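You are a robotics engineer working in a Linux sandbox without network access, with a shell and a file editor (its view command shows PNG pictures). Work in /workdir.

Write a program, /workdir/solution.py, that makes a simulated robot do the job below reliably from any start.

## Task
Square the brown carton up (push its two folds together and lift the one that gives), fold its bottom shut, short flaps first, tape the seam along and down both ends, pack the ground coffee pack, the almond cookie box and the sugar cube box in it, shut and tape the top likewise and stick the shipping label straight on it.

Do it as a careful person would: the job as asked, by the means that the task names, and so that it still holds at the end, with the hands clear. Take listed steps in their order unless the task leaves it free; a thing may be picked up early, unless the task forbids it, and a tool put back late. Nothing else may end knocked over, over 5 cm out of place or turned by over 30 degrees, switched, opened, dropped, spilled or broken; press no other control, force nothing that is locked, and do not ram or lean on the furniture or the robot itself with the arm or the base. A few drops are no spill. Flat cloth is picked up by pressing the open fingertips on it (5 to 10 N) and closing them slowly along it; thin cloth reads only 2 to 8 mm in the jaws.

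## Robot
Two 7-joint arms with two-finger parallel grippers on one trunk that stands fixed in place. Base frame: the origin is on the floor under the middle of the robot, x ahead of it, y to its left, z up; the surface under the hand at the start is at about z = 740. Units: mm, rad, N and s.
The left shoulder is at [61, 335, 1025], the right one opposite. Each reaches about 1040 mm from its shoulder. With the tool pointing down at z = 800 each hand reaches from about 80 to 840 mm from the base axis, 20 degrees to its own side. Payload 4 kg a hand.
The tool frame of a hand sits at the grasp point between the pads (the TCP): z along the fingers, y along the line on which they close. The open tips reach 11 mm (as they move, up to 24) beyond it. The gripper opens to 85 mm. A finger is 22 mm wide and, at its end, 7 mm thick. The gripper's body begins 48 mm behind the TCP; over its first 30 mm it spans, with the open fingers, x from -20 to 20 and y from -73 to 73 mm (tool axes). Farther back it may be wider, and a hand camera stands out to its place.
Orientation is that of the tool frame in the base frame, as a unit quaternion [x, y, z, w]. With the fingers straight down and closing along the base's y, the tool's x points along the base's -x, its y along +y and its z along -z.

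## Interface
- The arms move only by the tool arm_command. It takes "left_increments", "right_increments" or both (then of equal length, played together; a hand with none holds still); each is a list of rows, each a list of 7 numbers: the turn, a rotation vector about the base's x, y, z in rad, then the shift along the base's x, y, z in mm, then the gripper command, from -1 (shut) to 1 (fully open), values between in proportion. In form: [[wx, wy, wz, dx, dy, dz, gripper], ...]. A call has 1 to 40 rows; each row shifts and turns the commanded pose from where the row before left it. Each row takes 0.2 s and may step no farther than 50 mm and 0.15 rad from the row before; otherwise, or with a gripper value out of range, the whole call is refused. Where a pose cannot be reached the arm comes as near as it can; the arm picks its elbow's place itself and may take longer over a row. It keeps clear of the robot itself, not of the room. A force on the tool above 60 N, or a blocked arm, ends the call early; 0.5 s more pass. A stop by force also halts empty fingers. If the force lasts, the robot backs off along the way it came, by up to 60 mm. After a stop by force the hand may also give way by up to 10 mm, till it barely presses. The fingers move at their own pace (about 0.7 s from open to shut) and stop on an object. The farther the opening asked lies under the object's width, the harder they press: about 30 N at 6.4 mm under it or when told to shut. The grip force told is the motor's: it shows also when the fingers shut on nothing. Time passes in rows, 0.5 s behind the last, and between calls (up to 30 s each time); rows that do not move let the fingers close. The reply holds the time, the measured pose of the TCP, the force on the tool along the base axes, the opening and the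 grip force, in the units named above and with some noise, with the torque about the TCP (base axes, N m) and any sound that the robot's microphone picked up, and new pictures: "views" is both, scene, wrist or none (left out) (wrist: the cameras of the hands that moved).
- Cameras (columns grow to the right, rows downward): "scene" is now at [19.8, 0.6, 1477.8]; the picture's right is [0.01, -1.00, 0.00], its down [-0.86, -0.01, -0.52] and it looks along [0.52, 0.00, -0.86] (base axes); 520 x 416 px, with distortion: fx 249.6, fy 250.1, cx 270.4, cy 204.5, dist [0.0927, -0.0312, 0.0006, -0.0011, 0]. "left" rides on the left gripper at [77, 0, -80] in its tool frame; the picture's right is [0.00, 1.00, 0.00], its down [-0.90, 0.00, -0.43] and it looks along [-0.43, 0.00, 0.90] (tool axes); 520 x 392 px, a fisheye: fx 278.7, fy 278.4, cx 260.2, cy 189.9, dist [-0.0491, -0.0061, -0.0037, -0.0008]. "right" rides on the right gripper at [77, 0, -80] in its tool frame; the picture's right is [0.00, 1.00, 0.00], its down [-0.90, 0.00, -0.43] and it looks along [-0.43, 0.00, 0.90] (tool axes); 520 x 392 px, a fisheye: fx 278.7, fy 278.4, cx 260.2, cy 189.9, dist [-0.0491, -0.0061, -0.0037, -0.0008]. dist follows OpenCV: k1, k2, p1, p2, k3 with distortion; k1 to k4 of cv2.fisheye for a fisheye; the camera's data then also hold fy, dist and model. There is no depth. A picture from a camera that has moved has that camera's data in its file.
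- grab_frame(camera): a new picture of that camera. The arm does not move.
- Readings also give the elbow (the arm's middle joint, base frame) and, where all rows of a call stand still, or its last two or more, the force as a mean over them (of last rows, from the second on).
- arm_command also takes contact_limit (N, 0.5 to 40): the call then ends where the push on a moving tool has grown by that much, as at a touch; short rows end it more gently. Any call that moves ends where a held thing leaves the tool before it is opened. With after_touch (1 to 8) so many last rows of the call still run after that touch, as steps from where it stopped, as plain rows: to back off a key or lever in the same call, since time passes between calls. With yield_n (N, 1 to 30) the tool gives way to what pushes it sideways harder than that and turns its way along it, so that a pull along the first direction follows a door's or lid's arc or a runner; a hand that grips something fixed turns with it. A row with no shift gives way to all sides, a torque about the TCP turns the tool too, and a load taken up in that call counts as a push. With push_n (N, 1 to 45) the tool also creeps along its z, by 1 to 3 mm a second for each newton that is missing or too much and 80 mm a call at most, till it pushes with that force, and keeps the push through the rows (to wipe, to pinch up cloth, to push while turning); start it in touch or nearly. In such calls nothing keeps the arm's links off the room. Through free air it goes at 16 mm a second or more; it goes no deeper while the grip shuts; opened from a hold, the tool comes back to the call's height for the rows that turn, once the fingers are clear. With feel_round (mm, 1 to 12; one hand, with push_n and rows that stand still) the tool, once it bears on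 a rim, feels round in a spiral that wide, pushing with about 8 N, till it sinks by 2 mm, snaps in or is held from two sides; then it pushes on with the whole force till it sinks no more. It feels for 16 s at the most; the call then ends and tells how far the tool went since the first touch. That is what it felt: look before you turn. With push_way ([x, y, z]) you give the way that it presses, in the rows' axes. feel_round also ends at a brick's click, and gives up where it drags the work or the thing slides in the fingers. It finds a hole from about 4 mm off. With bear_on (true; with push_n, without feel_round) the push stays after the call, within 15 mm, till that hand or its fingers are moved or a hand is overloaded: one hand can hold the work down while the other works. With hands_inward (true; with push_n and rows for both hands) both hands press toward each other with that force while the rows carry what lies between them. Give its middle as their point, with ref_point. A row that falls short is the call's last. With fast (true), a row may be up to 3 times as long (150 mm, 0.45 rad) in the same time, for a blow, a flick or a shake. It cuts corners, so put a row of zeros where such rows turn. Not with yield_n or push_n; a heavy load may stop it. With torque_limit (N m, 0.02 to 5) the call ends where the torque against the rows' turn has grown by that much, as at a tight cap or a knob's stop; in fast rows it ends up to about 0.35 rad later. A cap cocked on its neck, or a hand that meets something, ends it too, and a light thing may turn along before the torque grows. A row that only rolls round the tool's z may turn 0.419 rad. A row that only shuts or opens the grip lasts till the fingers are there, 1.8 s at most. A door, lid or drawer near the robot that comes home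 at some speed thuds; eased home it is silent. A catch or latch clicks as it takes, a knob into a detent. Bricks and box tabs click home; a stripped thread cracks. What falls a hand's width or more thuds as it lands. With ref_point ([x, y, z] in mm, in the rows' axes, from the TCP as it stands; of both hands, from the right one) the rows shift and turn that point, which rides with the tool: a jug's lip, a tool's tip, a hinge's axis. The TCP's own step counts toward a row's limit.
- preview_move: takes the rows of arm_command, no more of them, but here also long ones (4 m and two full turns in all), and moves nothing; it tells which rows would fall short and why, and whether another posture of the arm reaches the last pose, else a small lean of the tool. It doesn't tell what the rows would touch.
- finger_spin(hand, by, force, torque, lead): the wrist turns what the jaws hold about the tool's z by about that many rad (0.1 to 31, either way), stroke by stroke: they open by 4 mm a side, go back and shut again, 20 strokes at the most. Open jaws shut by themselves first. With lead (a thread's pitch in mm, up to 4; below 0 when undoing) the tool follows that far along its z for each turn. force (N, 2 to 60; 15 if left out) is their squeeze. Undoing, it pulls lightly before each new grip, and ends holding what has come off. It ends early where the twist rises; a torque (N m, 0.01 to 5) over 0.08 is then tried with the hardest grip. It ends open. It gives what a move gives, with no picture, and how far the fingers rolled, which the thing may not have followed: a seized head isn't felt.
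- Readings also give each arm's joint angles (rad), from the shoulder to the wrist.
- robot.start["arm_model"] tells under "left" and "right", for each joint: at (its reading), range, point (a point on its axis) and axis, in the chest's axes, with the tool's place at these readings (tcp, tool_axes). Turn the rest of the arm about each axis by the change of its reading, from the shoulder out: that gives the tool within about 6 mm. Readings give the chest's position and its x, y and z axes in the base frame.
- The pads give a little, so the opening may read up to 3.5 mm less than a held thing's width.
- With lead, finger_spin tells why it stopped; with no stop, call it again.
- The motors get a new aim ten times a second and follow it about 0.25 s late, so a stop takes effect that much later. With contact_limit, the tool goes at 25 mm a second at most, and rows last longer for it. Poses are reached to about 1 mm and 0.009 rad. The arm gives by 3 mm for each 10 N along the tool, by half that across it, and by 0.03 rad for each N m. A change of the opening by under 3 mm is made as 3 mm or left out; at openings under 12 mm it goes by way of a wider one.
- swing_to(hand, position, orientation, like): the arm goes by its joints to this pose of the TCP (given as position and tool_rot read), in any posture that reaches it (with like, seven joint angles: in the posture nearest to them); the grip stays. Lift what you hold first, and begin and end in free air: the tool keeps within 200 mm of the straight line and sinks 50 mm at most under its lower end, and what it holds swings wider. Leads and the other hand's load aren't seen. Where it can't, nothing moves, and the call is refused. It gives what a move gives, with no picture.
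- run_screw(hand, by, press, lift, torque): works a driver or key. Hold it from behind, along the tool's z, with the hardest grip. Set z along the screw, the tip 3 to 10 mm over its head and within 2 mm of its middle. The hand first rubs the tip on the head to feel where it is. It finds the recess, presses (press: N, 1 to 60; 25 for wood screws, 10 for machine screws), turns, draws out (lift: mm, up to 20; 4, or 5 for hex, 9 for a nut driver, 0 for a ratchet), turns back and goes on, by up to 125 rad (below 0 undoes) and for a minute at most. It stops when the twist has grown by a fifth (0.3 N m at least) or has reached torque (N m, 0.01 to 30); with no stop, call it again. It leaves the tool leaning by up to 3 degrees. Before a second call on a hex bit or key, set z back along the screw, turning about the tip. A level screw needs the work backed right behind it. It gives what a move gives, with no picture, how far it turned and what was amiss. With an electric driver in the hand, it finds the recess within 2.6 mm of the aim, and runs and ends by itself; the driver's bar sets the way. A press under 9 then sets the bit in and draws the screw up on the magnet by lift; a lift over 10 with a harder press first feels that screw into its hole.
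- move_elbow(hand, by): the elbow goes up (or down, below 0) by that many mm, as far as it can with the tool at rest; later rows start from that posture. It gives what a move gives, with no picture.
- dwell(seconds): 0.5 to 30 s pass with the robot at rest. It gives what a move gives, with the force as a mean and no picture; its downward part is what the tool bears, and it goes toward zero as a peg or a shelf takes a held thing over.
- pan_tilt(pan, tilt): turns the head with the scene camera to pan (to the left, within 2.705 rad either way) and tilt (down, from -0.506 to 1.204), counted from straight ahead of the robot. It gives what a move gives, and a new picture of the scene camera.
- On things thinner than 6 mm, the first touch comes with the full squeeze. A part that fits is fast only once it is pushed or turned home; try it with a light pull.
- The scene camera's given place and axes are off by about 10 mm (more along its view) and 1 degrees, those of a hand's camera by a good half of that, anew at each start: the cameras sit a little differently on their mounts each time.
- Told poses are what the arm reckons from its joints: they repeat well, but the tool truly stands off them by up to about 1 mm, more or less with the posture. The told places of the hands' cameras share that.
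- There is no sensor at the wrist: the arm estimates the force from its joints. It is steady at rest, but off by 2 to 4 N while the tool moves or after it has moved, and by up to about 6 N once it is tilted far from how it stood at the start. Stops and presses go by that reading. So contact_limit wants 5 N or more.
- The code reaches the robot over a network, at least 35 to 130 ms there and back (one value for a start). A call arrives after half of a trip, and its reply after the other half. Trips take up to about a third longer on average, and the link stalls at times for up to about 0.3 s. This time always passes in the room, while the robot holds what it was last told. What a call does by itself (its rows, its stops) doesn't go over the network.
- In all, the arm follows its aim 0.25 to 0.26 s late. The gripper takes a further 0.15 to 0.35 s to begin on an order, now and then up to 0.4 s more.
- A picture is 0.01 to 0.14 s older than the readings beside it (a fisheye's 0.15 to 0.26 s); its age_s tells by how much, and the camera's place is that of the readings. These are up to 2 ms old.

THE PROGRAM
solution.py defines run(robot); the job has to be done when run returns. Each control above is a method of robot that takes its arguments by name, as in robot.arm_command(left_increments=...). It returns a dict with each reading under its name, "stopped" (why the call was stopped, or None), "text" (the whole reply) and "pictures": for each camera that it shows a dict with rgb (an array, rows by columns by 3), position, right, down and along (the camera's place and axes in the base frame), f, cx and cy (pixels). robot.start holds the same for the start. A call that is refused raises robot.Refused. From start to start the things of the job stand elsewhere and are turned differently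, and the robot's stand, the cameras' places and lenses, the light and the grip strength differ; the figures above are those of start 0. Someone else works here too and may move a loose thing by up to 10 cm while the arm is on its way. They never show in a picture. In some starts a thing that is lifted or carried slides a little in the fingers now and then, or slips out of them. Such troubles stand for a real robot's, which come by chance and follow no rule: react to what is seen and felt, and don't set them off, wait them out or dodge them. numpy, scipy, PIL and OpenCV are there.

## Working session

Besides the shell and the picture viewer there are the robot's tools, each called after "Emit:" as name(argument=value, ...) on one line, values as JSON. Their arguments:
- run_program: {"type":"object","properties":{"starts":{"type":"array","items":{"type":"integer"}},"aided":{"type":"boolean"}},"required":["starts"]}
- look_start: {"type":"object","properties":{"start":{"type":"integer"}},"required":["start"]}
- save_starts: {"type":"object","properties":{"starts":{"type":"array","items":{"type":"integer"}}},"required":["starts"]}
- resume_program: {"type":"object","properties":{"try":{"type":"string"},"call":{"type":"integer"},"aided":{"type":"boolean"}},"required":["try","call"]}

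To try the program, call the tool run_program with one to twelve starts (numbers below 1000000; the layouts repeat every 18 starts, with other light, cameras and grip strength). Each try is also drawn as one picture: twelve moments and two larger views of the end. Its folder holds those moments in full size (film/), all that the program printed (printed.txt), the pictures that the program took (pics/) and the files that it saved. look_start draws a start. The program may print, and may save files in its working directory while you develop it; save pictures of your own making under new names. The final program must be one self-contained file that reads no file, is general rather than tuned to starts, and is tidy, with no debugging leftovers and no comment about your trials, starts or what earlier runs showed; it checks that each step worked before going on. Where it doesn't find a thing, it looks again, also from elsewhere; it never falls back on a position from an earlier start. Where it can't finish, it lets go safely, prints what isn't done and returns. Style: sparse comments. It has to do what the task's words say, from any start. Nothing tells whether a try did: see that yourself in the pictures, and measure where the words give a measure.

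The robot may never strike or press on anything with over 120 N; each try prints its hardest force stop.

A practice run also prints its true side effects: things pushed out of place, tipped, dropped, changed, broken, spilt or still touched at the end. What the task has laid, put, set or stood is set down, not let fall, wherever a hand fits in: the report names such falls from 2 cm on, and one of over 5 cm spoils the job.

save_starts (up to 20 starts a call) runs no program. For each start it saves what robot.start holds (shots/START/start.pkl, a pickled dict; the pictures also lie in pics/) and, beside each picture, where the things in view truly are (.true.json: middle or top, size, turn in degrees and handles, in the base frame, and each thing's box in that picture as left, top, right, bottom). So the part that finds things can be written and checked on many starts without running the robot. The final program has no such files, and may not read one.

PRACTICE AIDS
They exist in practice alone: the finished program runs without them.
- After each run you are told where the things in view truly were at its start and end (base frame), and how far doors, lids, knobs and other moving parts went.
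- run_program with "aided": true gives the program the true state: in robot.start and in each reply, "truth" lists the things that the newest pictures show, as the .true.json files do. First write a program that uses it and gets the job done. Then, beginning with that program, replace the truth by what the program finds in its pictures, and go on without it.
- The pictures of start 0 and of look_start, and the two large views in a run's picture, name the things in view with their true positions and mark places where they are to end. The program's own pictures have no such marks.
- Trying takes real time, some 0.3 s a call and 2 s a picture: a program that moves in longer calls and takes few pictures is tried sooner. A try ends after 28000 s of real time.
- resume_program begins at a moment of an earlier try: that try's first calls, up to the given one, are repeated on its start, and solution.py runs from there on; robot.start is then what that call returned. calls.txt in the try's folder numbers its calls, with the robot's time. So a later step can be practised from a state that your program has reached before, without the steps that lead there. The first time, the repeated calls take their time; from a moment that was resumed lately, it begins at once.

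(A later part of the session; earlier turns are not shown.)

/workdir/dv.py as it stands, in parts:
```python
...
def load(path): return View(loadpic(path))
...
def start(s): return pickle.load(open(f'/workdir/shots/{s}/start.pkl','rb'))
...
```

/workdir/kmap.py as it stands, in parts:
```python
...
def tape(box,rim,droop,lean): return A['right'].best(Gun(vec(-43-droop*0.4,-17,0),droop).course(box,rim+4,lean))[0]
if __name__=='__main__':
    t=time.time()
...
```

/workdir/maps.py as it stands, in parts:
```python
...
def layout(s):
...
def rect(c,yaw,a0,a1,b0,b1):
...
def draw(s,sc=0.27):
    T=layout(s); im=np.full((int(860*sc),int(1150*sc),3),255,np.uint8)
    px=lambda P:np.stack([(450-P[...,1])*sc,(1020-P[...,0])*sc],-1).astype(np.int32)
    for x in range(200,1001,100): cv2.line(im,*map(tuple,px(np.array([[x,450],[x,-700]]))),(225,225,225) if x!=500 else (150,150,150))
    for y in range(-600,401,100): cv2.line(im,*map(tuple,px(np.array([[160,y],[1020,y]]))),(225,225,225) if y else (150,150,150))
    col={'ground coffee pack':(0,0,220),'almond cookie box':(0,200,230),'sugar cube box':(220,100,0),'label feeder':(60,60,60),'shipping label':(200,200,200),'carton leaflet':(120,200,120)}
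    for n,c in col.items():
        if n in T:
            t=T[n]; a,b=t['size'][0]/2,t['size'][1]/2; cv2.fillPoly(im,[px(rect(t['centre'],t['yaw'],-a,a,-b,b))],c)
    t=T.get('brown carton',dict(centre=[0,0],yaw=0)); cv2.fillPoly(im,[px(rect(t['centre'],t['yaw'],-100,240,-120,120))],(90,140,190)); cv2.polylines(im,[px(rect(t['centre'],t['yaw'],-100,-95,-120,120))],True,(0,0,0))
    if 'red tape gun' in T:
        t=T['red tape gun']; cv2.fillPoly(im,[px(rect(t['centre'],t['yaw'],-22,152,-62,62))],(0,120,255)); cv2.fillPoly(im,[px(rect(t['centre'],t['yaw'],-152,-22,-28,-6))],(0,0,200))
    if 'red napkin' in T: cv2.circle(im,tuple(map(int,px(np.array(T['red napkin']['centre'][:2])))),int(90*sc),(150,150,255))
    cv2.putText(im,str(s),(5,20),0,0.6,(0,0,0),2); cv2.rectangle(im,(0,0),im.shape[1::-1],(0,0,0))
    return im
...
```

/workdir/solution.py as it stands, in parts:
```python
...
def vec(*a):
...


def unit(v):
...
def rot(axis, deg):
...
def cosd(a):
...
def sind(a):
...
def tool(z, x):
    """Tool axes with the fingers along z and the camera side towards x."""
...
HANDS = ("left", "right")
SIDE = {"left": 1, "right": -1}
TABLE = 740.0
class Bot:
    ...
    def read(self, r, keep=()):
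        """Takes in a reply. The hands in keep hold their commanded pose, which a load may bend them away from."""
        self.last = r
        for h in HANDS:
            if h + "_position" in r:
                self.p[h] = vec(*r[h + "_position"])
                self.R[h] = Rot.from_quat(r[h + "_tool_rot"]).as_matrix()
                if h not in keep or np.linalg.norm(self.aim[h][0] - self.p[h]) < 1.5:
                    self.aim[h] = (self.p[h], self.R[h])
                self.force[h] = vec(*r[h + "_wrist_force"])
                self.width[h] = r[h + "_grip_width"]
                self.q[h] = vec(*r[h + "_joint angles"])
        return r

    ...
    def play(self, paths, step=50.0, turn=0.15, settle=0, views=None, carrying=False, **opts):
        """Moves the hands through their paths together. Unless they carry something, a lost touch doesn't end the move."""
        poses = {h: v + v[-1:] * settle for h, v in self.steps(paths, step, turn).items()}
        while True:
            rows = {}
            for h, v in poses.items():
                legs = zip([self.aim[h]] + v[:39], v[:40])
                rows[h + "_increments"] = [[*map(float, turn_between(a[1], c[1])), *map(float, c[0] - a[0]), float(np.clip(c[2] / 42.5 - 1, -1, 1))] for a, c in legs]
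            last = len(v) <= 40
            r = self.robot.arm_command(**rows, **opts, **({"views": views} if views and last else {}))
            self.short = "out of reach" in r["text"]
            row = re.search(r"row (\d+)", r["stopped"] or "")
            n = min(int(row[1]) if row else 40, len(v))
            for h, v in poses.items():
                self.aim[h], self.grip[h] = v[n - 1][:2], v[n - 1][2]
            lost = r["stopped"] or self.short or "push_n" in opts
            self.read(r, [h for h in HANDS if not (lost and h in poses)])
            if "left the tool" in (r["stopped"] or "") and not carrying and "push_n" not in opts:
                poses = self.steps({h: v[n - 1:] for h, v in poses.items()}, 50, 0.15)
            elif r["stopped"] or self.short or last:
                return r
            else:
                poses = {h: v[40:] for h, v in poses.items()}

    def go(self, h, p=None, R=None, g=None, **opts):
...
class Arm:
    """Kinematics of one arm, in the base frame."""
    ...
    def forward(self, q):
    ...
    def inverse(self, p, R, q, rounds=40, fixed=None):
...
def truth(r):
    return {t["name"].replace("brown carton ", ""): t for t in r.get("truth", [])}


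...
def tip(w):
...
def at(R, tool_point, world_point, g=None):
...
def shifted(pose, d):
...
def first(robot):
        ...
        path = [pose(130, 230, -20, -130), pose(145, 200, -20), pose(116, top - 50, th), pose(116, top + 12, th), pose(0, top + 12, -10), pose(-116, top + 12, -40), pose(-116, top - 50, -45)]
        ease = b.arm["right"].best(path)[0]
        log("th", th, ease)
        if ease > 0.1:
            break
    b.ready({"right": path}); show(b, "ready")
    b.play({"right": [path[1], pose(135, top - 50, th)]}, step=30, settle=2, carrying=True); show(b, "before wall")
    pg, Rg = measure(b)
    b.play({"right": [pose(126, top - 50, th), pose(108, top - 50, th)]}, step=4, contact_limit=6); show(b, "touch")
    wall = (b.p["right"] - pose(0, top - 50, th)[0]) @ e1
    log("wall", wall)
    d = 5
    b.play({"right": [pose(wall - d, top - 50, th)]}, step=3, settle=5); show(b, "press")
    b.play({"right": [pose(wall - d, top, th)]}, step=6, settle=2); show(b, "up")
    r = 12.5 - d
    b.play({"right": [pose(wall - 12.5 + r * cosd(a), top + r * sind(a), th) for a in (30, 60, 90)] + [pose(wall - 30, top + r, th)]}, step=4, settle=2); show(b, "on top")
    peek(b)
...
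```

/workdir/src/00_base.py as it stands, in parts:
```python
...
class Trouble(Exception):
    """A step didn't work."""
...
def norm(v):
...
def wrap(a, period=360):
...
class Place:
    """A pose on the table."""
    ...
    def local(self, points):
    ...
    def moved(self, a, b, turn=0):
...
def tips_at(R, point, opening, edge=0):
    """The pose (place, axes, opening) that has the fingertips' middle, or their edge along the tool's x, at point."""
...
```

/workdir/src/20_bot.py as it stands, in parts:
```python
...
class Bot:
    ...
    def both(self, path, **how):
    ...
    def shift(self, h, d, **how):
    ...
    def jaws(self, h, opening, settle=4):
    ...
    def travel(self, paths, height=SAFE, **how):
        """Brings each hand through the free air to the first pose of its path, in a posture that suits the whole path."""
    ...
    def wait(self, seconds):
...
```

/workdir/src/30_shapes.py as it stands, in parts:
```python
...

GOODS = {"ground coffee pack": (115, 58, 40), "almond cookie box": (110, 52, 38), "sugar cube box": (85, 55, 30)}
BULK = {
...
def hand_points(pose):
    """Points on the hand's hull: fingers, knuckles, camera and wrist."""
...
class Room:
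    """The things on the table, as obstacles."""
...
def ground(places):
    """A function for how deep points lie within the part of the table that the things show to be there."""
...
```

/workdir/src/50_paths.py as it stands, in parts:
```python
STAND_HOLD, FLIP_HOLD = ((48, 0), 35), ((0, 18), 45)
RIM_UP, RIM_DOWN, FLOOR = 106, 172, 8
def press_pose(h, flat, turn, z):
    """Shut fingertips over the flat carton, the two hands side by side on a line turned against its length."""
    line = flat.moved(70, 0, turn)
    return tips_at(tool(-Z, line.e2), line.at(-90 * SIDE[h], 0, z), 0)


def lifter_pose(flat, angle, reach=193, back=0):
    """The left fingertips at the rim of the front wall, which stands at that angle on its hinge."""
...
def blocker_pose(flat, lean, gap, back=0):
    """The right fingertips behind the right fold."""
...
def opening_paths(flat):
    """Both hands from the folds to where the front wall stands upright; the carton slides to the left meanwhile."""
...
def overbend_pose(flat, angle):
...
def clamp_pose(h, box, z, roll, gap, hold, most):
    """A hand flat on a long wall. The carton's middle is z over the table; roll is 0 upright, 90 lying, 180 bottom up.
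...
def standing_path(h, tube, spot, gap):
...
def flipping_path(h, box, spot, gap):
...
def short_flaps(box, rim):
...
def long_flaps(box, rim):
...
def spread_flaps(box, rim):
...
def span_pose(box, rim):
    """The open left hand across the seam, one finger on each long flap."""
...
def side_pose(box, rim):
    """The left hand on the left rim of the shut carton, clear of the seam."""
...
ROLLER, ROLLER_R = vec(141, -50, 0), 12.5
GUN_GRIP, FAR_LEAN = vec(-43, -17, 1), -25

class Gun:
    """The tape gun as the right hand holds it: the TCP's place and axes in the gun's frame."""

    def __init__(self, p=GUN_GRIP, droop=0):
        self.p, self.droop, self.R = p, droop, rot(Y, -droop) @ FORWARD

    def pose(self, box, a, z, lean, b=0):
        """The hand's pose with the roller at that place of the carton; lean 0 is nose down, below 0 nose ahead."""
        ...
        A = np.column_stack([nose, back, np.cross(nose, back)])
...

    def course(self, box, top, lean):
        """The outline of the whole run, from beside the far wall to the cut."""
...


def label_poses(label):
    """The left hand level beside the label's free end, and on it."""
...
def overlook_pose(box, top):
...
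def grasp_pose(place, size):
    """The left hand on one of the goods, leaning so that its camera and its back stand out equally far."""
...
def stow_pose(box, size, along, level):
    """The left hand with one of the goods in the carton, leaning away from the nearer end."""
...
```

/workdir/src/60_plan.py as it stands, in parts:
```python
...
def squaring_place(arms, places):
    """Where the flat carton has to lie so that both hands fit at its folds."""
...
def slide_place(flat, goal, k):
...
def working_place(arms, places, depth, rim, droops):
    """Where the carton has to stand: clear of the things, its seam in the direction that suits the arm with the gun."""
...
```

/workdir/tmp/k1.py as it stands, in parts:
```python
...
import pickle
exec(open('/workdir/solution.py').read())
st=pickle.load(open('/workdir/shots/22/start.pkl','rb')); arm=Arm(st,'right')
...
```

```bash
cd /workdir/src && cat > 70_job.py <<'EOF'


class Job:
    def __init__(self, robot):
        self.bot = Bot(robot)
        self.eyes = Eyes(self.bot)
        self.places, self.box, self.depth = {}, None, None
        self.droops = (0, 35)

    def others(self, *names):
        return {k: v for k, v in self.places.items() if k not in names}

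    def park(self, *hands):
        self.bot.travel({h: [(vec(330, -60 + 460 * SIDE[h], 1080), FORWARD, 85)] for h in hands})

    def survey(self):
        """Finds all things from the head, then has the hands' cameras look closer."""
        bot = self.bot
        self.park(*HANDS)
        self.eyes.calibrate()
        self.places = self.eyes.survey()
        left = [n for n in self.places if n != "leaflet"]
        for _ in range(4):
            poses = {}
            for h in HANDS:
                own = np.array([middle(n, self.places[n]) for n in left if (n in ("flat carton", "tape gun")) == (h == "right")])
                if len(own):
                    ahead = own[own[:, 0] > own[:, 0].max() - 270]
                    poses[h] = vec(np.clip(ahead[:, 0].mean() + 40, 380, 690), (ahead[:, 1].min() + ahead[:, 1].max()) / 2, SAFE)
            if len(poses) == 2:
                poses["left"][1] = max(poses["left"][1], poses["right"][1] + 260)
            bot.travel({h: [(p, FORWARD, 85)] for h, p in poses.items()}, settle=1)
            for h in poses:
                seen = self.eyes.closer(h, {n: self.places[n] for n in left})
                self.places.update(seen)
                left = [n for n in left if n not in seen]
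            if not left:
                break
        self.depth = ground(self.places)

    def refind(self, name, cams):
        """Looks at a thing once more; tells whether it still lies where it did."""
        before, now = self.places[name], self.eyes.find(name, self.places[name], cams)
        if now is None:
            self.park(*HANDS)
            now = self.eyes.search(name)
        self.places[name] = now
        return norm(now.c - before.c) < 14 and abs(wrap(now.yaw - before.yaw)) < 6

    def slide(self, goal):
        """Drags the flat carton under the fingertips of both hands."""
        bot, flat = self.bot, self.places["flat carton"]
        turn = wrap(-90 - (flat.yaw + goal.yaw) / 2)

        def way(h, z):
            return [press_pose(h, slide_place(self.places["flat carton"], goal, k), turn, z) for k in np.linspace(0, 1, 6)]
        bot.travel({h: way(h, 110)[:1] + way(h, 6) for h in HANDS}, settle=1)
        if not self.refind("flat carton", HANDS):
            return
        bot.both(lambda h: way(h, 25)[:1], step=30)
        bot.both(lambda h: way(h, 5.5)[:1], step=6, settle=1)
        bot.both(lambda h: way(h, 5.5), step=18, turn=0.08, settle=1)
        bot.both(lambda h: way(h, 110)[-1:], settle=1)
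        self.places["flat carton"] = goal
        self.refind("flat carton", HANDS)

    def square(self):
        """Pushes the folds together, lifts the left one and bends it past upright so that the tube stays open."""
        bot = self.bot
        for _ in range(6):
            flat = self.places["flat carton"]
            goal = squaring_place(bot.arm, self.places)
            if goal is not flat:
                self.slide(goal)
                continue

            def folds(h, z=0, gap=8):
                flat = self.places["flat carton"]
                return shifted(lifter_pose(flat, 0, 200 + gap) if h == "left" else blocker_pose(flat, 0, gap + 1), Z * z)
            ways = opening_paths(flat)
            ways["left"].append(overbend_pose(flat, 132))
            bot.travel({h: [folds(h, 85), folds(h), *ways[h][::4], ways[h][-1]] for h in HANDS}, settle=1)
            if not self.refind("flat carton", HANDS):
                continue
            bot.both(lambda h: [folds(h, 62)])
            if not bot.both(lambda h: [folds(h)], step=8, touch=12) and bot.both(lambda h: [folds(h, 0, -9)], step=4, touch=8):
                break
            bot.both(lambda h: [shifted(bot.pose(h), Z * 90)])
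        else:
            raise Trouble("the flat carton can't be taken by its folds")
        flat = self.places["flat carton"]
        flat = flat.moved(flat.local((bot.p["left"] + bot.p["right"]) / 2)[0] - 70, 0)
        bot.play(opening_paths(flat), step=25, settle=1)
        dbg_peek(bot, "open")
        bot.go("left", *(overbend_pose(flat, a) for a in (110, 115, 120, 125, 129, 132)), step=18, settle=1)
        bot.wait(12)
        bot.go("left", *(overbend_pose(flat, a) for a in range(125, 94, -5)), shifted(overbend_pose(flat, 90), Z * 40), step=18)
        self.box = flat.moved(40, 0, 90)
        del self.places["flat carton"]

    def look_over(self, state, top):
        """Measures the carton from above with the left hand's camera."""
        self.bot.travel({"left": [overlook_pose(self.box, top)]}, settle=1)
        box = self.eyes.carton(state, self.box)
        if box is None:
            raise Trouble("the carton isn't seen " + state)
        self.box = box

    def carry(self, path, down):
        """Takes the carton between both hands along path(hand, gap) and sets it down at down(hand, lift, gap)."""
        bot = self.bot
        bot.travel({h: [shifted(path(h, 45)[0], Z * 60), *path(h, -6)[::3], down(h, 0, -6), down(h, 60, 45)] for h in HANDS})
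        bot.both(lambda h: path(h, 45)[:1] + path(h, 22)[:1], settle=3)
        free = dict(bot.force)
        for gap in (-6, -10, -14):
            bot.both(lambda h: path(h, gap)[:1], step=6, settle=3)
            squeeze = np.mean([(bot.force[h] - free[h]) @ self.box.e2 * SIDE[h] for h in HANDS])
            dbg("   squeeze %.1f at %d" % (squeeze, gap))
            if squeeze > 6:
                break
        else:
            raise Trouble("the hands don't hold the carton")
        bot.both(lambda h: path(h, gap) + [down(h, 12, gap)], step=25, carrying=True)
        bot.both(lambda h: [down(h, -1, gap)], step=4, touch=6)
        dbg_peek(bot, "set")
        bot.both(lambda h: [shifted(bot.pose(h), down(h, 0, 8)[0] - down(h, 0, gap)[0])], step=8)
        bot.both(lambda h: [down(h, 25, 30), down(h, 130, 60)], step=35)

    def stand(self):
        """Squares the tube between the hands and stands it bottom up."""
        self.look_over("lying", 208)
        tube, spot = self.box, working_place(self.bot.arm, self.places, self.depth, RIM_DOWN, self.droops)
        self.carry(lambda h, gap: standing_path(h, tube, spot, gap), lambda h, lift, gap: clamp_pose(h, spot, 121 + lift, 180, gap, *STAND_HOLD))
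        self.box = spot
        self.look_over("open, bottom up", 241)

    def flip(self):
        self.look_over("shut, bottom up", RIM_DOWN + 4)
        box, spot = self.box, working_place(self.bot.arm, self.places, self.depth, RIM_UP, self.droops)
        self.carry(lambda h, gap: flipping_path(h, box, spot, gap), lambda h, lift, gap: clamp_pose(h, spot, 55 + lift, 0, gap, *FLIP_HOLD))
        self.box = spot

    def spread(self):
        """Bends the long top flaps outward, to make room for the hand."""
        bot, flaps = self.bot, spread_flaps(self.box, RIM_UP)
        bot.travel({h: [shifted(f.pose(0, 8), Z * 50), f.pose(0, 8), f.pose(90)] for h, f in flaps.items()}, 990)
        bot.both(lambda h: [flaps[h].pose(0, 8)], step=20)
        bot.both(lambda h: [flaps[h].pose(a) for a in range(0, 86, 17)], step=14, settle=6)
        dbg_peek(bot, "spread")
        bot.both(lambda h: [flaps[h].pose(60), flaps[h].pose(35), shifted(flaps[h].pose(30), Z * 80)], step=25)
        self.park("right")
        self.look_over("open", RIM_UP + 70)

    def shut(self, rim, splay):
        """Folds the short flaps, then the long ones, which stand out by up to splay; the left hand stays on the seam."""
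        bot, box = self.bot, self.box
        short, long = short_flaps(box, rim), long_flaps(box, rim)

        def beside(h):
            pose = long[h].pose(-splay, 18)
            return [shifted(pose, long[h].out * splay * 0.6 + Z * 70), shifted(pose, long[h].out * splay * 0.6), pose]

        def fold(h):
            return [long[h].pose(a) for a in range(-splay, 91, 15)] + [long[h].pose(90, -3)]
        bot.travel({h: [shifted(f.pose(0, 22), Z * 50), f.pose(0, 22), f.pose(120), *beside(h)[::2], long[h].pose(90)] for h, f in short.items()}, TABLE + rim + 120)
        bot.both(lambda h: [short[h].pose(0, 22)], step=25)
        bot.both(lambda h: [short[h].pose(a) for a in range(0, 121, 15)], step=14, settle=12)
        dbg_peek(bot, "short")
        press = tips_at(tool(-Z, -box.e2), box.at(0, -38, rim - 20), 85)
        off = {h: [f.pose(70), shifted(f.pose(60), Z * 75)] for h, f in short.items()}
        bot.play({"left": off["left"] + beside("left"), "right": off["right"] + [shifted(press, Z * 115), shifted(press, Z * 70)]}, step=40)
        bot.go("right", press, step=14, settle=1)
        dbg_peek(bot, "pressed")
        bot.go("left", *fold("left"), step=16, settle=1)
        dbg_peek(bot, "long 1")
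        bot.go("right", shifted(press, Z * 115), *beside("right"))
        bot.go("right", *fold("right"), step=16, settle=6)
        dbg_peek(bot, "long 2")
        span = span_pose(box, rim)
        off = {h: [f.pose(60), shifted(f.pose(45), Z * 40)] for h, f in long.items()}
        bot.play({"left": off["left"] + [shifted(span, Z * 90 + box.e2 * 40)], "right": off["right"] + [(box.at(0, -210, rim + 130), FORWARD, 60)]})
        bot.go("left", shifted(span, Z * 50), settle=2)
        free = bot.force["left"][2]
        bot.go("left", shifted(span, -Z * 15), step=12, settle=3)
        dbg_peek(bot, "span %.1f" % (bot.force["left"][2] - free))
        box = self.eyes.carton("shut, bottom up" if rim == RIM_DOWN else "shut", box)
        if box is None or not 10 < bot.force["left"][2] - free < 40:
            raise Trouble("the flaps don't shut")
        self.box = box

    def fetch_gun(self):
        bot = self.bot

        def grip(z):
            gun = self.places["tape gun"]
            return gun.at(*GUN_GRIP[:2], 29 + GUN_GRIP[2] + z), gun.R @ FORWARD, 55
        for _ in range(4):
            bot.travel({"right": [grip(110), grip(0), grip(250)]}, 960, settle=1)
            if not self.refind("tape gun", ["right"]):
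                continue
            bot.go("right", grip(50))
            if not bot.go("right", grip(0), step=8, touch=15) and 16 < bot.jaws("right", 0, 6) < 28:
                bot.go("right", (*grip(120)[:2], 0), (*grip(270)[:2], 0), step=35, settle=2, carrying=True)
                return self.eyes.gun(Gun())
            bot.jaws("right", 55)
        raise Trouble("the tape gun can't be taken")

    def return_gun(self, gun):
        """Lowers the gun onto its place; if its nose hangs, it turns level in the fingers as it lands."""
        bot, home = self.bot, self.places["tape gun"]

        def grip(z):
            return home.at(*gun.p[:2], max(29 + gun.p[2], 27) + z), home.R @ FORWARD, 0
        hang = 205 * sind(max(gun.droop, 0))
        bot.travel({"right": [grip(250), grip(0)]}, carrying=True)
        bot.go("right", grip(hang + 20), carrying=True)
        bot.go("right", grip(0), step=10, settle=1)
        bot.jaws("right", 55)
        bot.shift("right", Z * 110, settle=1)
        self.refind("tape gun", ["right"])

    def tape(self, rim):
        """Rolls tape up the far wall, along the seam and down the near wall, and cuts it there."""
        bot, box, top = self.bot, self.box, rim + 4
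        gun = self.fetch_gun()

        def roll(*marks, **how):
            bot.heard = ""
            touched = bot.go("right", *(gun.pose(box, *m) for m in marks), carrying=True, **how)
            dbg_roller(bot, gun, box, marks[-1])
            return touched
        bot.travel({"right": gun.course(box, top, FAR_LEAN)}, carrying=True)
        roll((140, top + 20, FAR_LEAN), (138, top - 50, FAR_LEAN), step=30, settle=2)
        gun = self.eyes.gun(gun)
        if not roll((128, top - 50, FAR_LEAN), (102, top - 50, FAR_LEAN), step=4, touch=6):
            raise Trouble("the tape gun doesn't meet the carton")
        wall = (bot.p["right"] - gun.pose(box, 0, top - 50, FAR_LEAN)[0]) @ box.e1
        r = ROLLER_R - 6
        roll((wall - 4, top - 50, FAR_LEAN), step=3, settle=3)
        roll((wall - 4, top, FAR_LEAN), step=6, settle=2)
        roll(*((wall - 10.5 + r * cosd(a), top + r * sind(a), FAR_LEAN) for a in (30, 60, 90)), (80, top + r, FAR_LEAN), step=4, settle=2)
        dbg_peek(bot, "on top")
        side = side_pose(box, rim)
        bot.go("left", shifted(bot.pose("left"), Z * 40), (side[0] + box.e2 * 60 - box.e1 * 60 + Z * 60, tool(-Z - box.e2 * 0.5, box.e1 + box.e2), 85), shifted(side, Z * 15))
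        bot.go("left", shifted(side, -Z * 10), step=10, settle=2)
        dbg_peek(bot, "side")
        gun = self.eyes.gun(gun)
        roll((0, top + r, FAR_LEAN), step=8, settle=2)
        roll((-96, top + r, NEAR_LEAN), step=8, settle=3)
        dbg_peek(bot, "near")
        r = 3
        roll(*((-104 - r * sind(a), top + (r + (90 - a) / 30) * cosd(a), NEAR_LEAN) for a in (0, 30, 60, 90)), (-104 - r, top - 8, NEAR_LEAN), step=4, settle=3)
        roll((-104 - r, top - 35, NEAR_LEAN), step=6, settle=3)
        roll((-104 - r, top - 64, NEAR_LEAN), step=6, settle=3)
        dbg_peek(bot, "down")
        for lean in (-46, -42, -38, -34):
            roll((-104 - r - (lean + 46) / 3, top - 64, lean), step=6, settle=2)
            if "snap" in bot.heard:
                break
        roll((-135, top - 66, -36), step=6)
        dbg_peek(bot, "cut")
        roll((-135, top - 30, -30, -120), (-80, top + 20, -25, -170), step=30)
        self.droops = (gun.droop,)
        bot.go("left", shifted(side, Z * 30 + box.e2 * 30), shifted(side, Z * 100 + box.e2 * 80))
        self.return_gun(gun)

    def pick(self, name):
        bot, size = self.bot, GOODS[name]

        def grasp(z):
            place = self.places[name]
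            return shifted(grasp_pose(Place(*place.c[:2], wrap(place.yaw + 60, 180) - 60), size), Z * z)
        for _ in range(4):
            bot.travel({"left": [grasp(85), grasp(0), grasp(200)]}, 970, settle=1)
            if not self.refind(name, ["left"]):
                continue
            bot.go("left", grasp(35))
            if not bot.go("left", grasp(0), step=8, touch=10) and abs(bot.jaws("left", size[1] - 8) + 1.5 - size[1]) < 5:
                away = unit((self.places[name].c - self.places["label"].c)) * 15
                bot.go("left", *((grasp(z)[0] + away, *bot.pose("left")[1:]) for z in (15, 205)), step=35, settle=1, carrying=True)
                return
            bot.jaws("left", size[1] + 18)
        raise Trouble("the %s can't be taken" % name)

    def pack(self):
        bot = self.bot
        for name, along, level in (("ground coffee pack", 36, FLOOR), ("almond cookie box", -36, FLOOR), ("sugar cube box", 31, FLOOR + 40)):
            size = GOODS[name]
            self.pick(name)
            self.eyes.held(name)
            p, R, _ = stow_pose(self.box, size, along, level)
            held = bot.grip["left"]
            bot.travel({"left": [(p + Z * (200 - level), R, held), (p, R, held)]}, 965, carrying=True)
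            bot.go("left", (p + Z * 14, R, held), step=20, carrying=True)
            bot.go("left", (p - Z * 3, R, held), step=4, touch=6)
            dbg_peek(bot, "stowed", "left")
            bot.jaws("left", size[1] + 12)
            bot.shift("left", Z * (200 - level), step=30)
            del self.places[name]
            self.look_over("open", RIM_UP + 70)

    def label(self):
        """Takes the label by its free end, holds it to a long flap while the other hand sticks it, then presses it all over."""
        bot = self.bot
        self.look_over("shut", RIM_UP + 4)
        box, top = self.box, RIM_UP + 4
        for _ in range(4):
            beside, on = label_poses(self.places["label"])
            bot.travel({"left": [shifted(beside, Z * 50), beside, on]}, 960, settle=1)
            if self.refind("label", ["left"]):
                break
        else:
            raise Trouble("the label can't be taken")
        label = self.places["label"]
        beside, on = label_poses(label)
        bot.go("left", beside, step=25)
        bot.go("left", on, step=10, settle=1)
        bot.jaws("left", 0, 5)
        bot.shift("left", Z * 20, step=7)
        bot.shift("left", Z * 100 - label.e1 * 30, step=30, settle=1)
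        self.eyes.held("label")
        goal = box.moved(0, 38)
        turn = goal.R @ label.R.T
        R = rot(turn @ on[1][:, 0], 15) @ turn @ on[1]
        tips = goal.at(*label.local(on[0] + on[1][:, 2] * tip(0))[:2], top + 10)
        lay, finger = tips_at(R, tips, 0), tips_at(tool(-Z + box.e2 * 0.6, -box.e2), goal.at(28, -5, top), 0, 11)
        bot.travel({"left": [shifted(lay, Z * 50), lay], "right": [shifted(finger, Z * 80 - box.e2 * 50), finger]}, 940)
        bot.go("left", lay, step=8, settle=1)
        dbg_peek(bot, "label down", "right")
        bot.go("right", shifted(finger, Z * 25), step=25)
        bot.go("right", shifted(finger, -Z * 8), step=4, touch=8)
        bot.go("left", (lay[0] + Z * 3, R, 16), settle=3)
        bot.shift("left", -box.e1 * 40, step=6)
        dbg_peek(bot, "label free", "right")
        bot.play({"left": [shifted(bot.pose("left"), Z * 80 + box.e2 * 150)], "right": [shifted(finger, Z * 40)]})
        R = tool(-Z + box.e2 * 0.01, box.e1)
        for a in (36, 0, -36):
            dab = tips_at(R, goal.at(a, 0, top), 26)
            bot.go("right", shifted(dab, Z * 25), shifted(dab, Z * 8), step=25)
            bot.go("right", shifted(dab, -Z * 10), step=4, touch=8)
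            bot.go("right", shifted(dab, Z * 25), step=15)
        self.park("right")
        self.look_over("shut", top)
        self.park("left")

    def steps(self):
        return (("finding the things", self.survey), ("squaring the carton", self.square), ("standing it bottom up", self.stand),
                ("folding the bottom", lambda: self.shut(RIM_DOWN, 0)), ("taping the bottom", lambda: self.tape(RIM_DOWN)),
                ("turning the carton over", self.flip), ("opening the top", self.spread), ("packing", self.pack),
                ("folding the top", lambda: self.shut(RIM_UP, 60)), ("taping the top", lambda: self.tape(RIM_UP)), ("labelling", self.label))


def middle(name, place):
    return place.at(70 * (name == "flat carton"), 0)


def run(robot):
    robot = dbg_robot(robot)
    job = Job(robot)
    steps = job.steps()
    for k, (name, step) in enumerate(steps):
        if dbg_stage(job, k, name): continue
        try:
            step()
        except (Trouble, robot.Refused) as trouble:
            dbg_fail(job, trouble)
            print("Stopped: %s. Not done: %s." % (trouble, ", ".join(n for n, _ in steps[k:])))
            return
    dbg_stage(job, len(steps), "end")
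EOF
sed -i 's/^GUN_GRIP, FAR_LEAN = vec(-43, -17, 1), -25/GUN_GRIP, FAR_LEAN, NEAR_LEAN = vec(-43, -17, 1), -25, -51/' 50_paths.py
cat > 45_truth.py <<'EOF'


def true_place(name, T):
    if name == "flat carton":
        t = T.get("brown carton")
        return t and Place(*t["centre"][:2], t["yaw"])
    t = T.get({"tape gun": "red tape gun", "label": "shipping label", "leaflet": "carton leaflet"}.get(name, name))
    if not t:
        return None
    if name == "leaflet":
        return Place(*t["centre"][:2], t["yaw"] + 90).moved(-96, 0)
    return Place(*t["centre"][:2], t["yaw"] + 90 * (name == "label"))


def true_box(T, lying=False):
    f = T.get("brown carton")
    if not f:
        return None
    yaw = wrap(f["yaw"] + 90 * lying, 180)
    walls = [t for n, t in T.items() if n.endswith("wall")]
    if lying and walls:
        yaw = wrap(math.degrees(math.atan2(*walls[0]["axis"][1::-1])), 180)
    return Place(*f["centre"][:2], yaw).moved(0, -72)


class Eyes:
    """Stand-in that takes the pictures but reads the truth."""

    def __init__(self, bot):
        self.bot = bot

    def truth(self, cams, tag):
        T = {}
        for cam in cams:
            T.update(dbg_truth(self.bot.robot.grab_frame(camera=cam), tag, cam))
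        return T

    def calibrate(self):
        self.truth(HANDS, "calibrate")

    def survey(self):
        T = self.truth(["scene"], "survey")
        T = {**{t["name"]: t for t in self.bot.robot.start["truth"]}, **T}
        places = {n: true_place(n, T) for n in BULK}
        dbg("   missing", [n for n, p in places.items() if p is None])
        return {n: p for n, p in places.items() if p}

    def closer(self, h, places):
        T = self.truth([h], "closer")
        eye = self.bot.p[h] + X * 77
        return {n: true_place(n, T) or p for n, p in places.items() if -330 < (middle(n, p) - eye)[0] < 40 and abs((middle(n, p) - eye)[1]) < 230}

    def find(self, name, guess, cams):
        if MOCK:
            return guess
        return true_place(name, self.truth(cams, "find " + name)) or true_place(name, self.truth(["scene"], "find " + name)) or guess

    def search(self, name):
        return true_place(name, self.truth(["scene"], "search " + name))

    def carton(self, state, guess):
        if MOCK:
            return guess
        T = self.truth(["left", "scene"], "carton " + state)
        dbg_line(T, state)
        box = true_box(T, state == "lying")
        if box:
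            dbg("   box off by", np.round(guess.local(box.c)[:2], 1), "%.1f" % (box.yaw - guess.yaw))
        return box or guess

    def held(self, name):
        self.truth(["left"], "held " + name)

    def gun(self, guess):
        if MOCK:
            return Gun(GUN_GRIP - X * 0.4 * MOCK[0], MOCK[0])
        t = self.truth(["right"], "gun").get("red tape gun") or self.truth(["scene"], "gun").get("red tape gun")
        if not t:
            return guess
        R, p = self.bot.R["right"], self.bot.p["right"]
        c, h = R.T @ (vec(*t["centre"]) - p), R.T @ (vec(*t["handles"][0]) - p)
        droop = math.degrees(math.atan2((c - h)[2], (c - h)[0]))
        g = -Gun(droop=droop).R @ c
        dbg("   gun droop %.1f grip" % droop, np.round(g, 1))
        return Gun(vec(g[0], -17, g[2]), droop)
EOF
cat > 05_dbg.py <<'EOF'

import json, pickle, base64, sys, os, time, traceback
LOG, SEEN = open("log.txt", "w"), open("seen.jsonl", "w")
MOCK = [float(os.environ["MOCK_DROOP"])] if "MOCK_DROOP" in os.environ else None
RESUME, UNTIL, PEEK = None, 99, True
np.set_printoptions(precision=2, suppress=True)


def dbg(*a):
    print(*a, file=LOG, flush=True)


class Counter:
    def __init__(self, robot):
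        self.robot, self.start, self.Refused, self.calls = robot, robot.start, robot.Refused, 0

    def __getattr__(self, name):
        def call(**k):
            self.calls += 1
            COUNT[0] = self.calls
            return getattr(self.robot, name)(**k)
        return call


COUNT, JOB = [0], [None]


def dbg_robot(robot):
    return Counter(robot)


def dbg_where():
    f = sys._getframe()
    while f and not (isinstance(f.f_locals.get("self"), Job) and f.f_code.co_name not in ("<lambda>", "park", "look_over", "roll")):
        f = f.f_back
    return "%s:%d" % (f.f_code.co_name, f.f_lineno) if f else ""


def dbg_call(b):
    r = b.last
    s = "#%d %s t=%.0f" % (COUNT[0], dbg_where(), r["t"])
    for h in HANDS:
        s += " |%s %s F%s w%.0f" % (h[0], ",".join("%.0f" % x for x in b.p[h]), ",".join("%.0f" % x for x in b.force[h]), b.width[h])
    if r.get("heard"):
        s += " heard=%s" % r["heard"]
    if r.get("stopped"):
        s += " STOP " + r["stopped"][11:90].replace("the force on the tool changed by as much", "touch")[:70]
    dbg(s)
    dbg("        q", " | ".join(",".join("%.2f" % x for x in b.q[h]) + " e" + ",".join("%.0f" % x for x in r[h + "_elbow"]) + " g%.0f" % r[h + "_grip_force"] for h in HANDS))
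    for line in r["text"].split("\n"):
        if "out of reach" in line:
            dbg("   SHORT", line.replace("out of reach, approached as far as the arm can", "")[:200])


def dbg_truth(r, tag, cam):
    T = {t["name"].replace("brown carton ", ""): t for t in r.get("truth", [])}
    if not MOCK:
        print(json.dumps({"call": COUNT[0], "tag": tag, "cam": cam, "truth": T, "hands": {k: v for k, v in r.items() if k.endswith(("position", "tool_rot", "grip_width"))}}), file=SEEN, flush=True)
    return T


def dbg_line(T, tag):
    c = T.get("brown carton")
    s = "   T %s " % tag + ("c=%s yaw=%s tilt=%s " % (",".join("%.0f" % x for x in c["centre"]), c["yaw"], c["tilt"]) if c else "")
    s += " ".join("%s=%.0f" % ("".join(w[0] for w in n.split()[:2]), t["now"]) for n, t in sorted(T.items()) if "now" in t)
    if c and tag.startswith(("stow", "open", "label", "shut")):
        box = true_box(T)
        for n, t in T.items():
            if (n in GOODS or n == "shipping label") and norm(box.local(t["centre"])[:2]) < 130:
                s += " %s@%s,%d,%d" % (n.split()[1], ",".join("%.0f" % x for x in box.local(t["centre"])), wrap(t["yaw"] - box.yaw - 90, 180), t["tilt"])
    dbg(s)


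def dbg_peek(b, tag, cam="scene"):
    if PEEK and not MOCK:
        T = dbg_truth(b.robot.grab_frame(camera=cam), "peek " + tag, cam)
        if T:
            dbg_line(T, tag)


def dbg_roller(b, gun, box, mark):
    A = b.R["right"] @ gun.R.T
    p = box.local(b.p["right"] + A @ (ROLLER - gun.p))
    dbg("   roller %.1f %.1f %.1f lean %.1f  aim %.1f %.1f  F %s" % (*p, math.degrees(math.atan2(-A[:, 0] @ box.e1, -A[2, 0])), mark[0], mark[1], np.round(b.force["right"] @ box.R, 1)))


def dbg_route(b, routes, paths):
    pass


def dbg_stage(job, k, name):
    JOB[0] = job
    if RESUME:
        state = pickle.loads(base64.b64decode(RESUME))
        if k < state["k"]:
            return True
        if k == state["k"]:
            job.bot.robot.calls = COUNT[0] = state["calls"]
            job.places = {n: Place(*v) for n, v in state["places"].items()}
            job.box, job.droops = state["box"] and Place(*state["box"]), state["droops"]
            job.depth = ground({n: Place(*v) for n, v in state["first"].items()})
            job.first = state["first"]
            job.bot.aim, job.bot.grip = state["aim"], state["grip"]
            job.eyes.__dict__.update(state["eyes"])
    flat = {n: (*p.c[:2], p.yaw) for n, p in job.places.items()}
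    if k == 1:
        job.first = flat
    state = dict(k=k, calls=COUNT[0], places=flat, box=job.box and (*job.box.c[:2], job.box.yaw), droops=job.droops, first=getattr(job, "first", None),
                 aim=job.bot.aim, grip=job.bot.grip, eyes={a: v for a, v in job.eyes.__dict__.items() if a != "bot"})
    with open("stage%d.txt" % k, "w") as f:
        f.write(base64.b64encode(pickle.dumps(state)).decode())
    dbg("== %d %s  call %d t=%.0f" % (k, name, COUNT[0], job.bot.last["t"]), job.box and "box %.0f %.0f %.1f" % (*job.box.c[:2], job.box.yaw) or "")
    return k >= UNTIL


def dbg_fail(job, trouble):
    dbg("FAILED", trouble, "|", " ".join("%s:%d" % (f.name, f.lineno) for f in traceback.extract_tb(trouble.__traceback__)))
    dbg_peek(job.bot, "failed")
    for h in HANDS:
        dbg_peek(job.bot, "failed", h)
EOF
cd /workdir && cat > mk.py <<'EOF'
"""mk.py [truth|final] [until=K] [resume=RUN:STAGE] [nopeek] -> solution.py"""
import sys,re,glob,py_compile,pickle,base64
a=sys.argv[1:]; opt=dict(x.split('=') for x in a if '=' in x)
files=sorted(glob.glob('/workdir/src/[0-9]*.py'))
if 'truth' in a: files=[f for f in files if '44_eyes' not in f]
if 'final' in a: files=[f for f in files if '05_dbg' not in f and '45_truth' not in f]
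parts=[open(f).read() for f in files]
if 'truth' not in a: parts=[p.split('\n\nclass Eyes:\n    """Stand-in')[0] for p in parts]
s=''.join(parts)
if 'final' in a: s=''.join(l for l in s.splitlines(True) if not re.search(r'\bdbg\w*\(',l))
r=None
if 'resume' in opt:
    run,k=opt['resume'].split(':'); r=open(f'/workdir/runs/{run}/stage{k}.txt').read(); print('resume at call',pickle.loads(base64.b64decode(r))['calls'])
s=s.replace('RESUME, UNTIL, PEEK = None, 99, True','RESUME, UNTIL, PEEK = %r, %s, %s'%(r,opt.get('until',99),'nopeek' not in a))
out=opt.get('out','/workdir/solution.py'); open(out,'w').write(s); py_compile.compile(out,doraise=True); print(s.count('\n'),'lines')
EOF
cat > mock.py <<'EOF'
"""Kinematic stand-in: python3 mock.py DROOP S... ; reports unreachable rows, near misses with things and between the hands."""
import sys,json,numpy as np,importlib.util,os,time
os.environ['MOCK_DROOP']=sys.argv[1]
from scipy.spatial.transform import Rotation as Rot
from scipy.spatial import cKDTree
import dv,maps
LEAF=json.load(open('/workdir/tmp/leaf.json')) if os.path.exists('/workdir/tmp/leaf.json') else {}
class Refused(Exception): pass
class Mock:
    Refused=Refused
    def __init__(s,n,m):
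        s.m=m; s.start=dv.start(n); T=maps.layout(n)
        if 'carton leaflet' not in T: T['carton leaflet']=LEAF.get(str(n%18)) or dict(centre=[max(p[0] for p in maps.rect(T['brown carton']['centre'],T['brown carton']['yaw'],-100,240,-120,120))+130,-250,873],yaw=-90)
        s.start['truth']=[dict(t,name=k) for k,t in T.items()]; s.t=0; s.n=0; s.pics=0; s.notes={}
        s.arm={h:m.Arm(s.start,h) for h in m.HANDS}; s.q={h:s.arm[h].at.copy() for h in m.HANDS}
        s.p={h:np.array(s.start[h+'_position']) for h in m.HANDS}; s.R={h:Rot.from_quat(s.start[h+'_tool_rot']).as_matrix() for h in m.HANDS}; s.w={h:85 for h in m.HANDS}
    def note(s,kind,v):
        k=(s.m.dbg_where(),kind); s.notes[k]=min(s.notes.get(k,1e9),v)
    def reply(s,stop=None,heard=''):
        r=dict(s.start); r.update(text='',t=s.t,stopped=stop,heard=heard); s.n+=1; w=s.m.dbg_where().split(':')[0]; job=s.m.JOB[0]
        for h in s.m.HANDS:
            r[h+'_position']=list(s.p[h]); r[h+'_tool_rot']=list(Rot.from_matrix(s.R[h]).as_quat()); r[h+'_joint angles']=list(s.q[h])
            r[h+'_grip_width']=21 if w=='fetch_gun' and s.w[h]==0 else s.w[h]+6 if w=='pick' else s.w[h]
            r[h+'_elbow']=list(s.arm[h].forward(s.q[h])[2][3]); F=np.zeros(3)
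            if w=='carry' and np.linalg.norm(s.p['left']-s.p['right'])<200: F[1]=12*s.m.SIDE[h]
            if w=='shut' and s.p[h][2]<(920 if job.box and 'ground coffee pack' in job.places else 854): F[2]=23
            r[h+'_wrist_force']=list(F)
        return r
    def check(s,hands):
        m=s.m; job=m.JOB[0]; pts={h:m.hand_points((s.p[h],s.R[h],s.w[h])) for h in m.HANDS}; w=m.dbg_where().split(':')[0]
        d=cKDTree(pts['left']).query(pts['right'])[0].min()
        if d<30: s.note('hands',d)
        A,B=(s.arm[h].forward(s.q[h])[2] for h in m.HANDS); L=np.linspace(0,1,8)[:,None]
        seg=lambda P,t:np.vstack([P[3]+(P[5]-P[3])*L,P[5]+(t-P[5])*L*0.55])
        d=cKDTree(seg(A,s.p['left'])).query(seg(B,s.p['right']))[0].min()
        if d<125: s.note('arms',d)
        for h in hands:
            if pts[h][:,2].min()<741: s.note(h+' table',pts[h][:,2].min()-740)
            if s.arm[h].forward(s.q[h])[2][3][1]<-720: s.note('elbow y',s.arm[h].forward(s.q[h])[2][3][1])
            for n,p in job.places.items():
                if n=='flat carton' or (n=='tape gun' and w in('fetch_gun','return_gun','tape') and h=='right') or (n in m.GOODS and w in('pick','pack')) or (n=='label' and w=='label'): continue
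                key=(n,id(p))
                if key not in s.rooms: s.rooms[key]=(m.Room({n:p}),p)
                g=s.rooms[key][0].gap(pts[h])
                if g<4: s.note(h+' '+n,g)
    rooms={}
    def arm_command(s,**k):
        m=s.m; hs=[h for h in m.HANDS if k.get(h+'_increments')]; ln={len(k[h+'_increments']) for h in hs}; assert len(ln)==1; n=ln.pop(); assert 1<=n<=40
        for i in range(n):
            for h in hs:
                r=k[h+'_increments'][i]; a=np.array(r[:3]); d=np.array(r[3:6])
                assert np.linalg.norm(d)<=50 and np.linalg.norm(a)<=0.15 and abs(r[6])<=1,(h,r)
                s.p[h]=s.p[h]+d; s.R[h]=Rot.from_rotvec(a).as_matrix()@s.R[h]; s.w[h]=(r[6]+1)*42.5
                s.q[h],ok=s.arm[h].inverse(s.p[h],s.R[h],s.q[h])
                lim=np.nonzero(np.minimum(s.q[h]-s.arm[h].range[:,0],s.arm[h].range[:,1]-s.q[h])<0.01)[0]+1
                if not ok: s.note(h+' UNREACHABLE %s'%lim,-np.linalg.norm(s.arm[h].forward(s.q[h])[0]-s.p[h]))
                elif len(lim): s.note(h+' limit %s'%lim,0)
                s.t+=(max(0.2,np.linalg.norm(d)/25) if 'contact_limit' in k else 0.2)/len(hs)
            s.check(hs)
        s.t+=0.6; w=m.dbg_where().split(':')[0]
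        touch=k.get('contact_limit') in (6,8) and w in('square','tape')
        return s.reply('row %d changed by'%n if touch else None,'rip snap')
    def swing_to(s,hand,position,orientation,like=None):
        s.p[hand]=np.array(position); s.R[hand]=Rot.from_quat(orientation).as_matrix(); q=s.q[hand]; s.q[hand],ok=s.arm[hand].inverse(s.p[hand],s.R[hand],like); s.t+=1+3*np.abs(q-s.q[hand]).max()
        s.note(hand+' swing',-np.abs(q-s.q[hand]).max())
        return s.reply()
    def grab_frame(s,camera): s.t+=0.1; s.pics+=1; return s.reply()
    def dwell(s,seconds): s.t+=seconds; return s.reply()
    def __getattr__(s,n): return lambda **k: s.reply()
if __name__=='__main__':
    for n in map(int,sys.argv[2:]):
        os.makedirs(f'/workdir/tmp/mock{n}',exist_ok=True); os.chdir(f'/workdir/tmp/mock{n}'); t=time.time()
        sp=importlib.util.spec_from_file_location('sol','/workdir/tmp/sol_mock.py'); m=importlib.util.module_from_spec(sp); sp.loader.exec_module(m)
        r=Mock(n,m); m.run(r); print('start %d t=%.0f calls=%d cpu=%.0f'%(n,r.t,r.n,time.time()-t),'; '.join('%s %s %.1f'%(*k,v) for k,v in r.notes.items()),flush=True)
EOF
python3 mk.py truth out=tmp/sol_mock.py && python3 mock.py 35 4 && grep -v "^        q\|^#\|roller" tmp/mock4/log.txt
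```

```text
1180 lines
start 4 t=526 calls=211 cpu=8 slide:868 left swing -0.9; stand:942 left swing -2.3; shut:978 hands 15.3; shut:982 hands 13.9; shut:985 hands 29.8; shut:988 hands 25.9; tape:1044 hands 11.6; tape:1046 hands 8.7; tape:1050 hands 13.9; tape:1051 hands 8.1; tape:1052 hands 17.0; tape:1055 hands 4.2; return_gun:1026 right swing -0.9; carry:923 left swing -1.4; carry:934 right limit [6] 0.0; carry:934 right UNREACHABLE [6] -47.1; spread:957 left swing -3.9; pack:1111 left swing -0.3; pick:1085 left UNREACHABLE [4] -1.0; pick:1088 left UNREACHABLE [4] -22.6; pick:1089 left UNREACHABLE [4] -35.9; pick:1091 left UNREACHABLE [4] -47.5; pick:1089 left table 0.1; label:1116 left swing -2.7; label:1120 left swing -2.3; label:1138 left swing -2.8; label:1146 left UNREACHABLE [6] -2.7; label:1146 left UNREACHABLE [4 6] -92.4; label:1154 left UNREACHABLE [4] -101.7; label:1154 left swing -1.4; label:1155 left swing -2.8
== 0 finding the things  call 0 t=0 
   missing []
== 1 squaring the carton  call 9 t=11 
   try 406 -86 -84 cost 18 ease 0.10
   try 393 -96 -90 cost 18 ease 0.06
   try 400 -106 -96 cost 20 ease 0.00
   try 419 -87 -78 cost 21 ease 0.08
   try 439 -67 -78 cost 23 ease 0.17
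   try 428 -97 -102 cost 23 ease 0.05
   try 373 -116 -90 cost 24 ease -0.04
   try 380 -86 -96 cost 24 ease 0.11
   try 388 -117 -102 cost 25 ease -0.04
   try 392 -99 -72 cost 25 ease 0.05
   try 346 -116 -84 cost 26 ease -0.04
   try 432 -79 -72 cost 26 ease 0.12
   try 453 -86 -90 cost 27 ease 0.06
   try 435 -99 -108 cost 28 ease 0.06
   posture left 0.14 -> 0.48 [ 0.39  0.99 -1.5   1.03  1.03  1.8  -1.45]
   try 439 -67 -78 cost 3 ease 0.17
   try 426 -76 -84 cost 18 ease 0.14
   try 419 -87 -78 cost 20 ease 0.08
   try 413 -86 -90 cost 20 ease 0.10
   try 432 -79 -72 cost 22 ease 0.12
   try 400 -96 -96 cost 24 ease 0.06
   try 448 -87 -102 cost 24 ease 0.09
   try 453 -86 -90 cost 25 ease 0.06
   try 380 -116 -96 cost 26 ease -0.04
   try 459 -87 -78 cost 26 ease 0.03
   try 392 -99 -72 cost 27 ease 0.05
   try 408 -107 -102 cost 28 ease 0.01
   try 405 -92 -66 cost 28 ease 0.09
   try 455 -89 -108 cost 28 ease 0.10
   posture left 0.15 -> 0.17 [-0.06  0.8  -1.5   1.44  0.8   1.61 -0.01]
== 2 standing it bottom up  call 24 t=60 box 447 -107 12.0
   posture left -1.00 -> 0.51 [ 0.74  0.44  0.    1.21 -0.12  1.32 -2.5 ]
   try 470 -210 19 cost 0 ease -0.22
   try 450 -210 21 cost 3 ease -0.23
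   try 470 -230 16 cost 3 ease -0.31
   try 470 -190 21 cost 3 ease -0.14
   try 490 -210 17 cost 3 ease -0.21
   try 450 -230 18 cost 4 ease -0.32
   try 450 -190 24 cost 4 ease -0.15
   try 490 -190 19 cost 4 ease -0.13
   try 500 -230 13 cost 6 ease -0.30
   try 430 -210 23 cost 6 ease -0.25
   try 470 -170 24 cost 6 ease -0.06
   try 430 -230 21 cost 7 ease -0.33
   try 430 -190 26 cost 7 ease -0.18
   try 450 -170 26 cost 7 ease -0.07
   posture left 0.14 -> 0.14 [-0.01  0.71  0.    2.37 -1.77  1.56  1.51]
   squeeze 11.7 at -6
== 3 folding the bottom  call 35 t=91 box 470 -170 23.9
== 4 taping the bottom  call 46 t=120 box 470 -170 23.9
   posture right 0.17 -> 0.60 [-1.24  0.39 -1.2   1.7   0.37  1.32  0.02]
== 5 turning the carton over  call 75 t=188 box 470 -170 23.9
   try 470 -210 23 cost 0 ease -0.24
   try 450 -210 25 cost 3 ease -0.27
   try 470 -230 20 cost 3 ease -0.32
   try 470 -190 25 cost 3 ease -0.17
   try 490 -210 21 cost 3 ease -0.23
   try 450 -230 22 cost 4 ease -0.34
   try 450 -190 28 cost 4 ease -0.19
   try 490 -190 23 cost 4 ease -0.15
   try 500 -230 17 cost 6 ease -0.31
   try 430 -210 27 cost 6 ease -0.29
   try 470 -170 28 cost 6 ease -0.09
   try 430 -230 25 cost 7 ease -0.36
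   try 430 -190 30 cost 7 ease -0.21
   try 450 -170 30 cost 7 ease -0.11
   posture left -1.00 -> 0.13 [ 0.06  0.21 -0.6   2.05 -0.88  0.34 -1.84]
   posture right -1.00 -> -1.00 None
   squeeze 11.0 at -6
== 6 opening the top  call 86 t=219 box 470 -170 27.8
   posture left -1.00 -> 0.45 [ 0.17  0.76 -1.2   1.49 -2.29 -1.02 -0.37]
== 7 packing  call 94 t=249 box 470 -170 27.8
   posture left 0.05 -> 0.45 [ 0.37  0.83 -1.2   1.07 -2.33 -1.46 -0.24]
   posture left -1.00 -> -1.00 None
   posture left 0.06 -> 0.45 [ 0.37  0.83 -1.2   1.07 -2.33 -1.46 -0.24]
   posture left 0.07 -> 0.45 [ 0.37  0.83 -1.2   1.07 -2.33 -1.46 -0.24]
== 8 folding the top  call 136 t=341 box 470 -170 27.8
== 9 taping the top  call 147 t=373 box 470 -170 27.8
== 10 labelling  call 174 t=437 box 470 -170 27.8
   posture left 0.18 -> 0.45 [ 0.36  0.84 -1.2   1.1  -2.32 -1.43 -0.26]
   posture left -1.00 -> 0.50 [-0.93  1.09 -0.6   2.36 -1.59  1.04  1.78]
   posture left -1.00 -> 0.15 [ 0.37  1.26 -1.2   2.4  -0.36 -1.77 -0.56]
   posture left -1.00 -> 0.45 [ 0.36  0.84 -1.2   1.1  -2.32 -1.43 -0.26]
   posture left -1.00 -> 0.60 [-0.92 -0.07 -0.6   1.8  -0.04  1.4   0.32]
== 11 end  call 211 t=526 box 470 -170 27.8
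```

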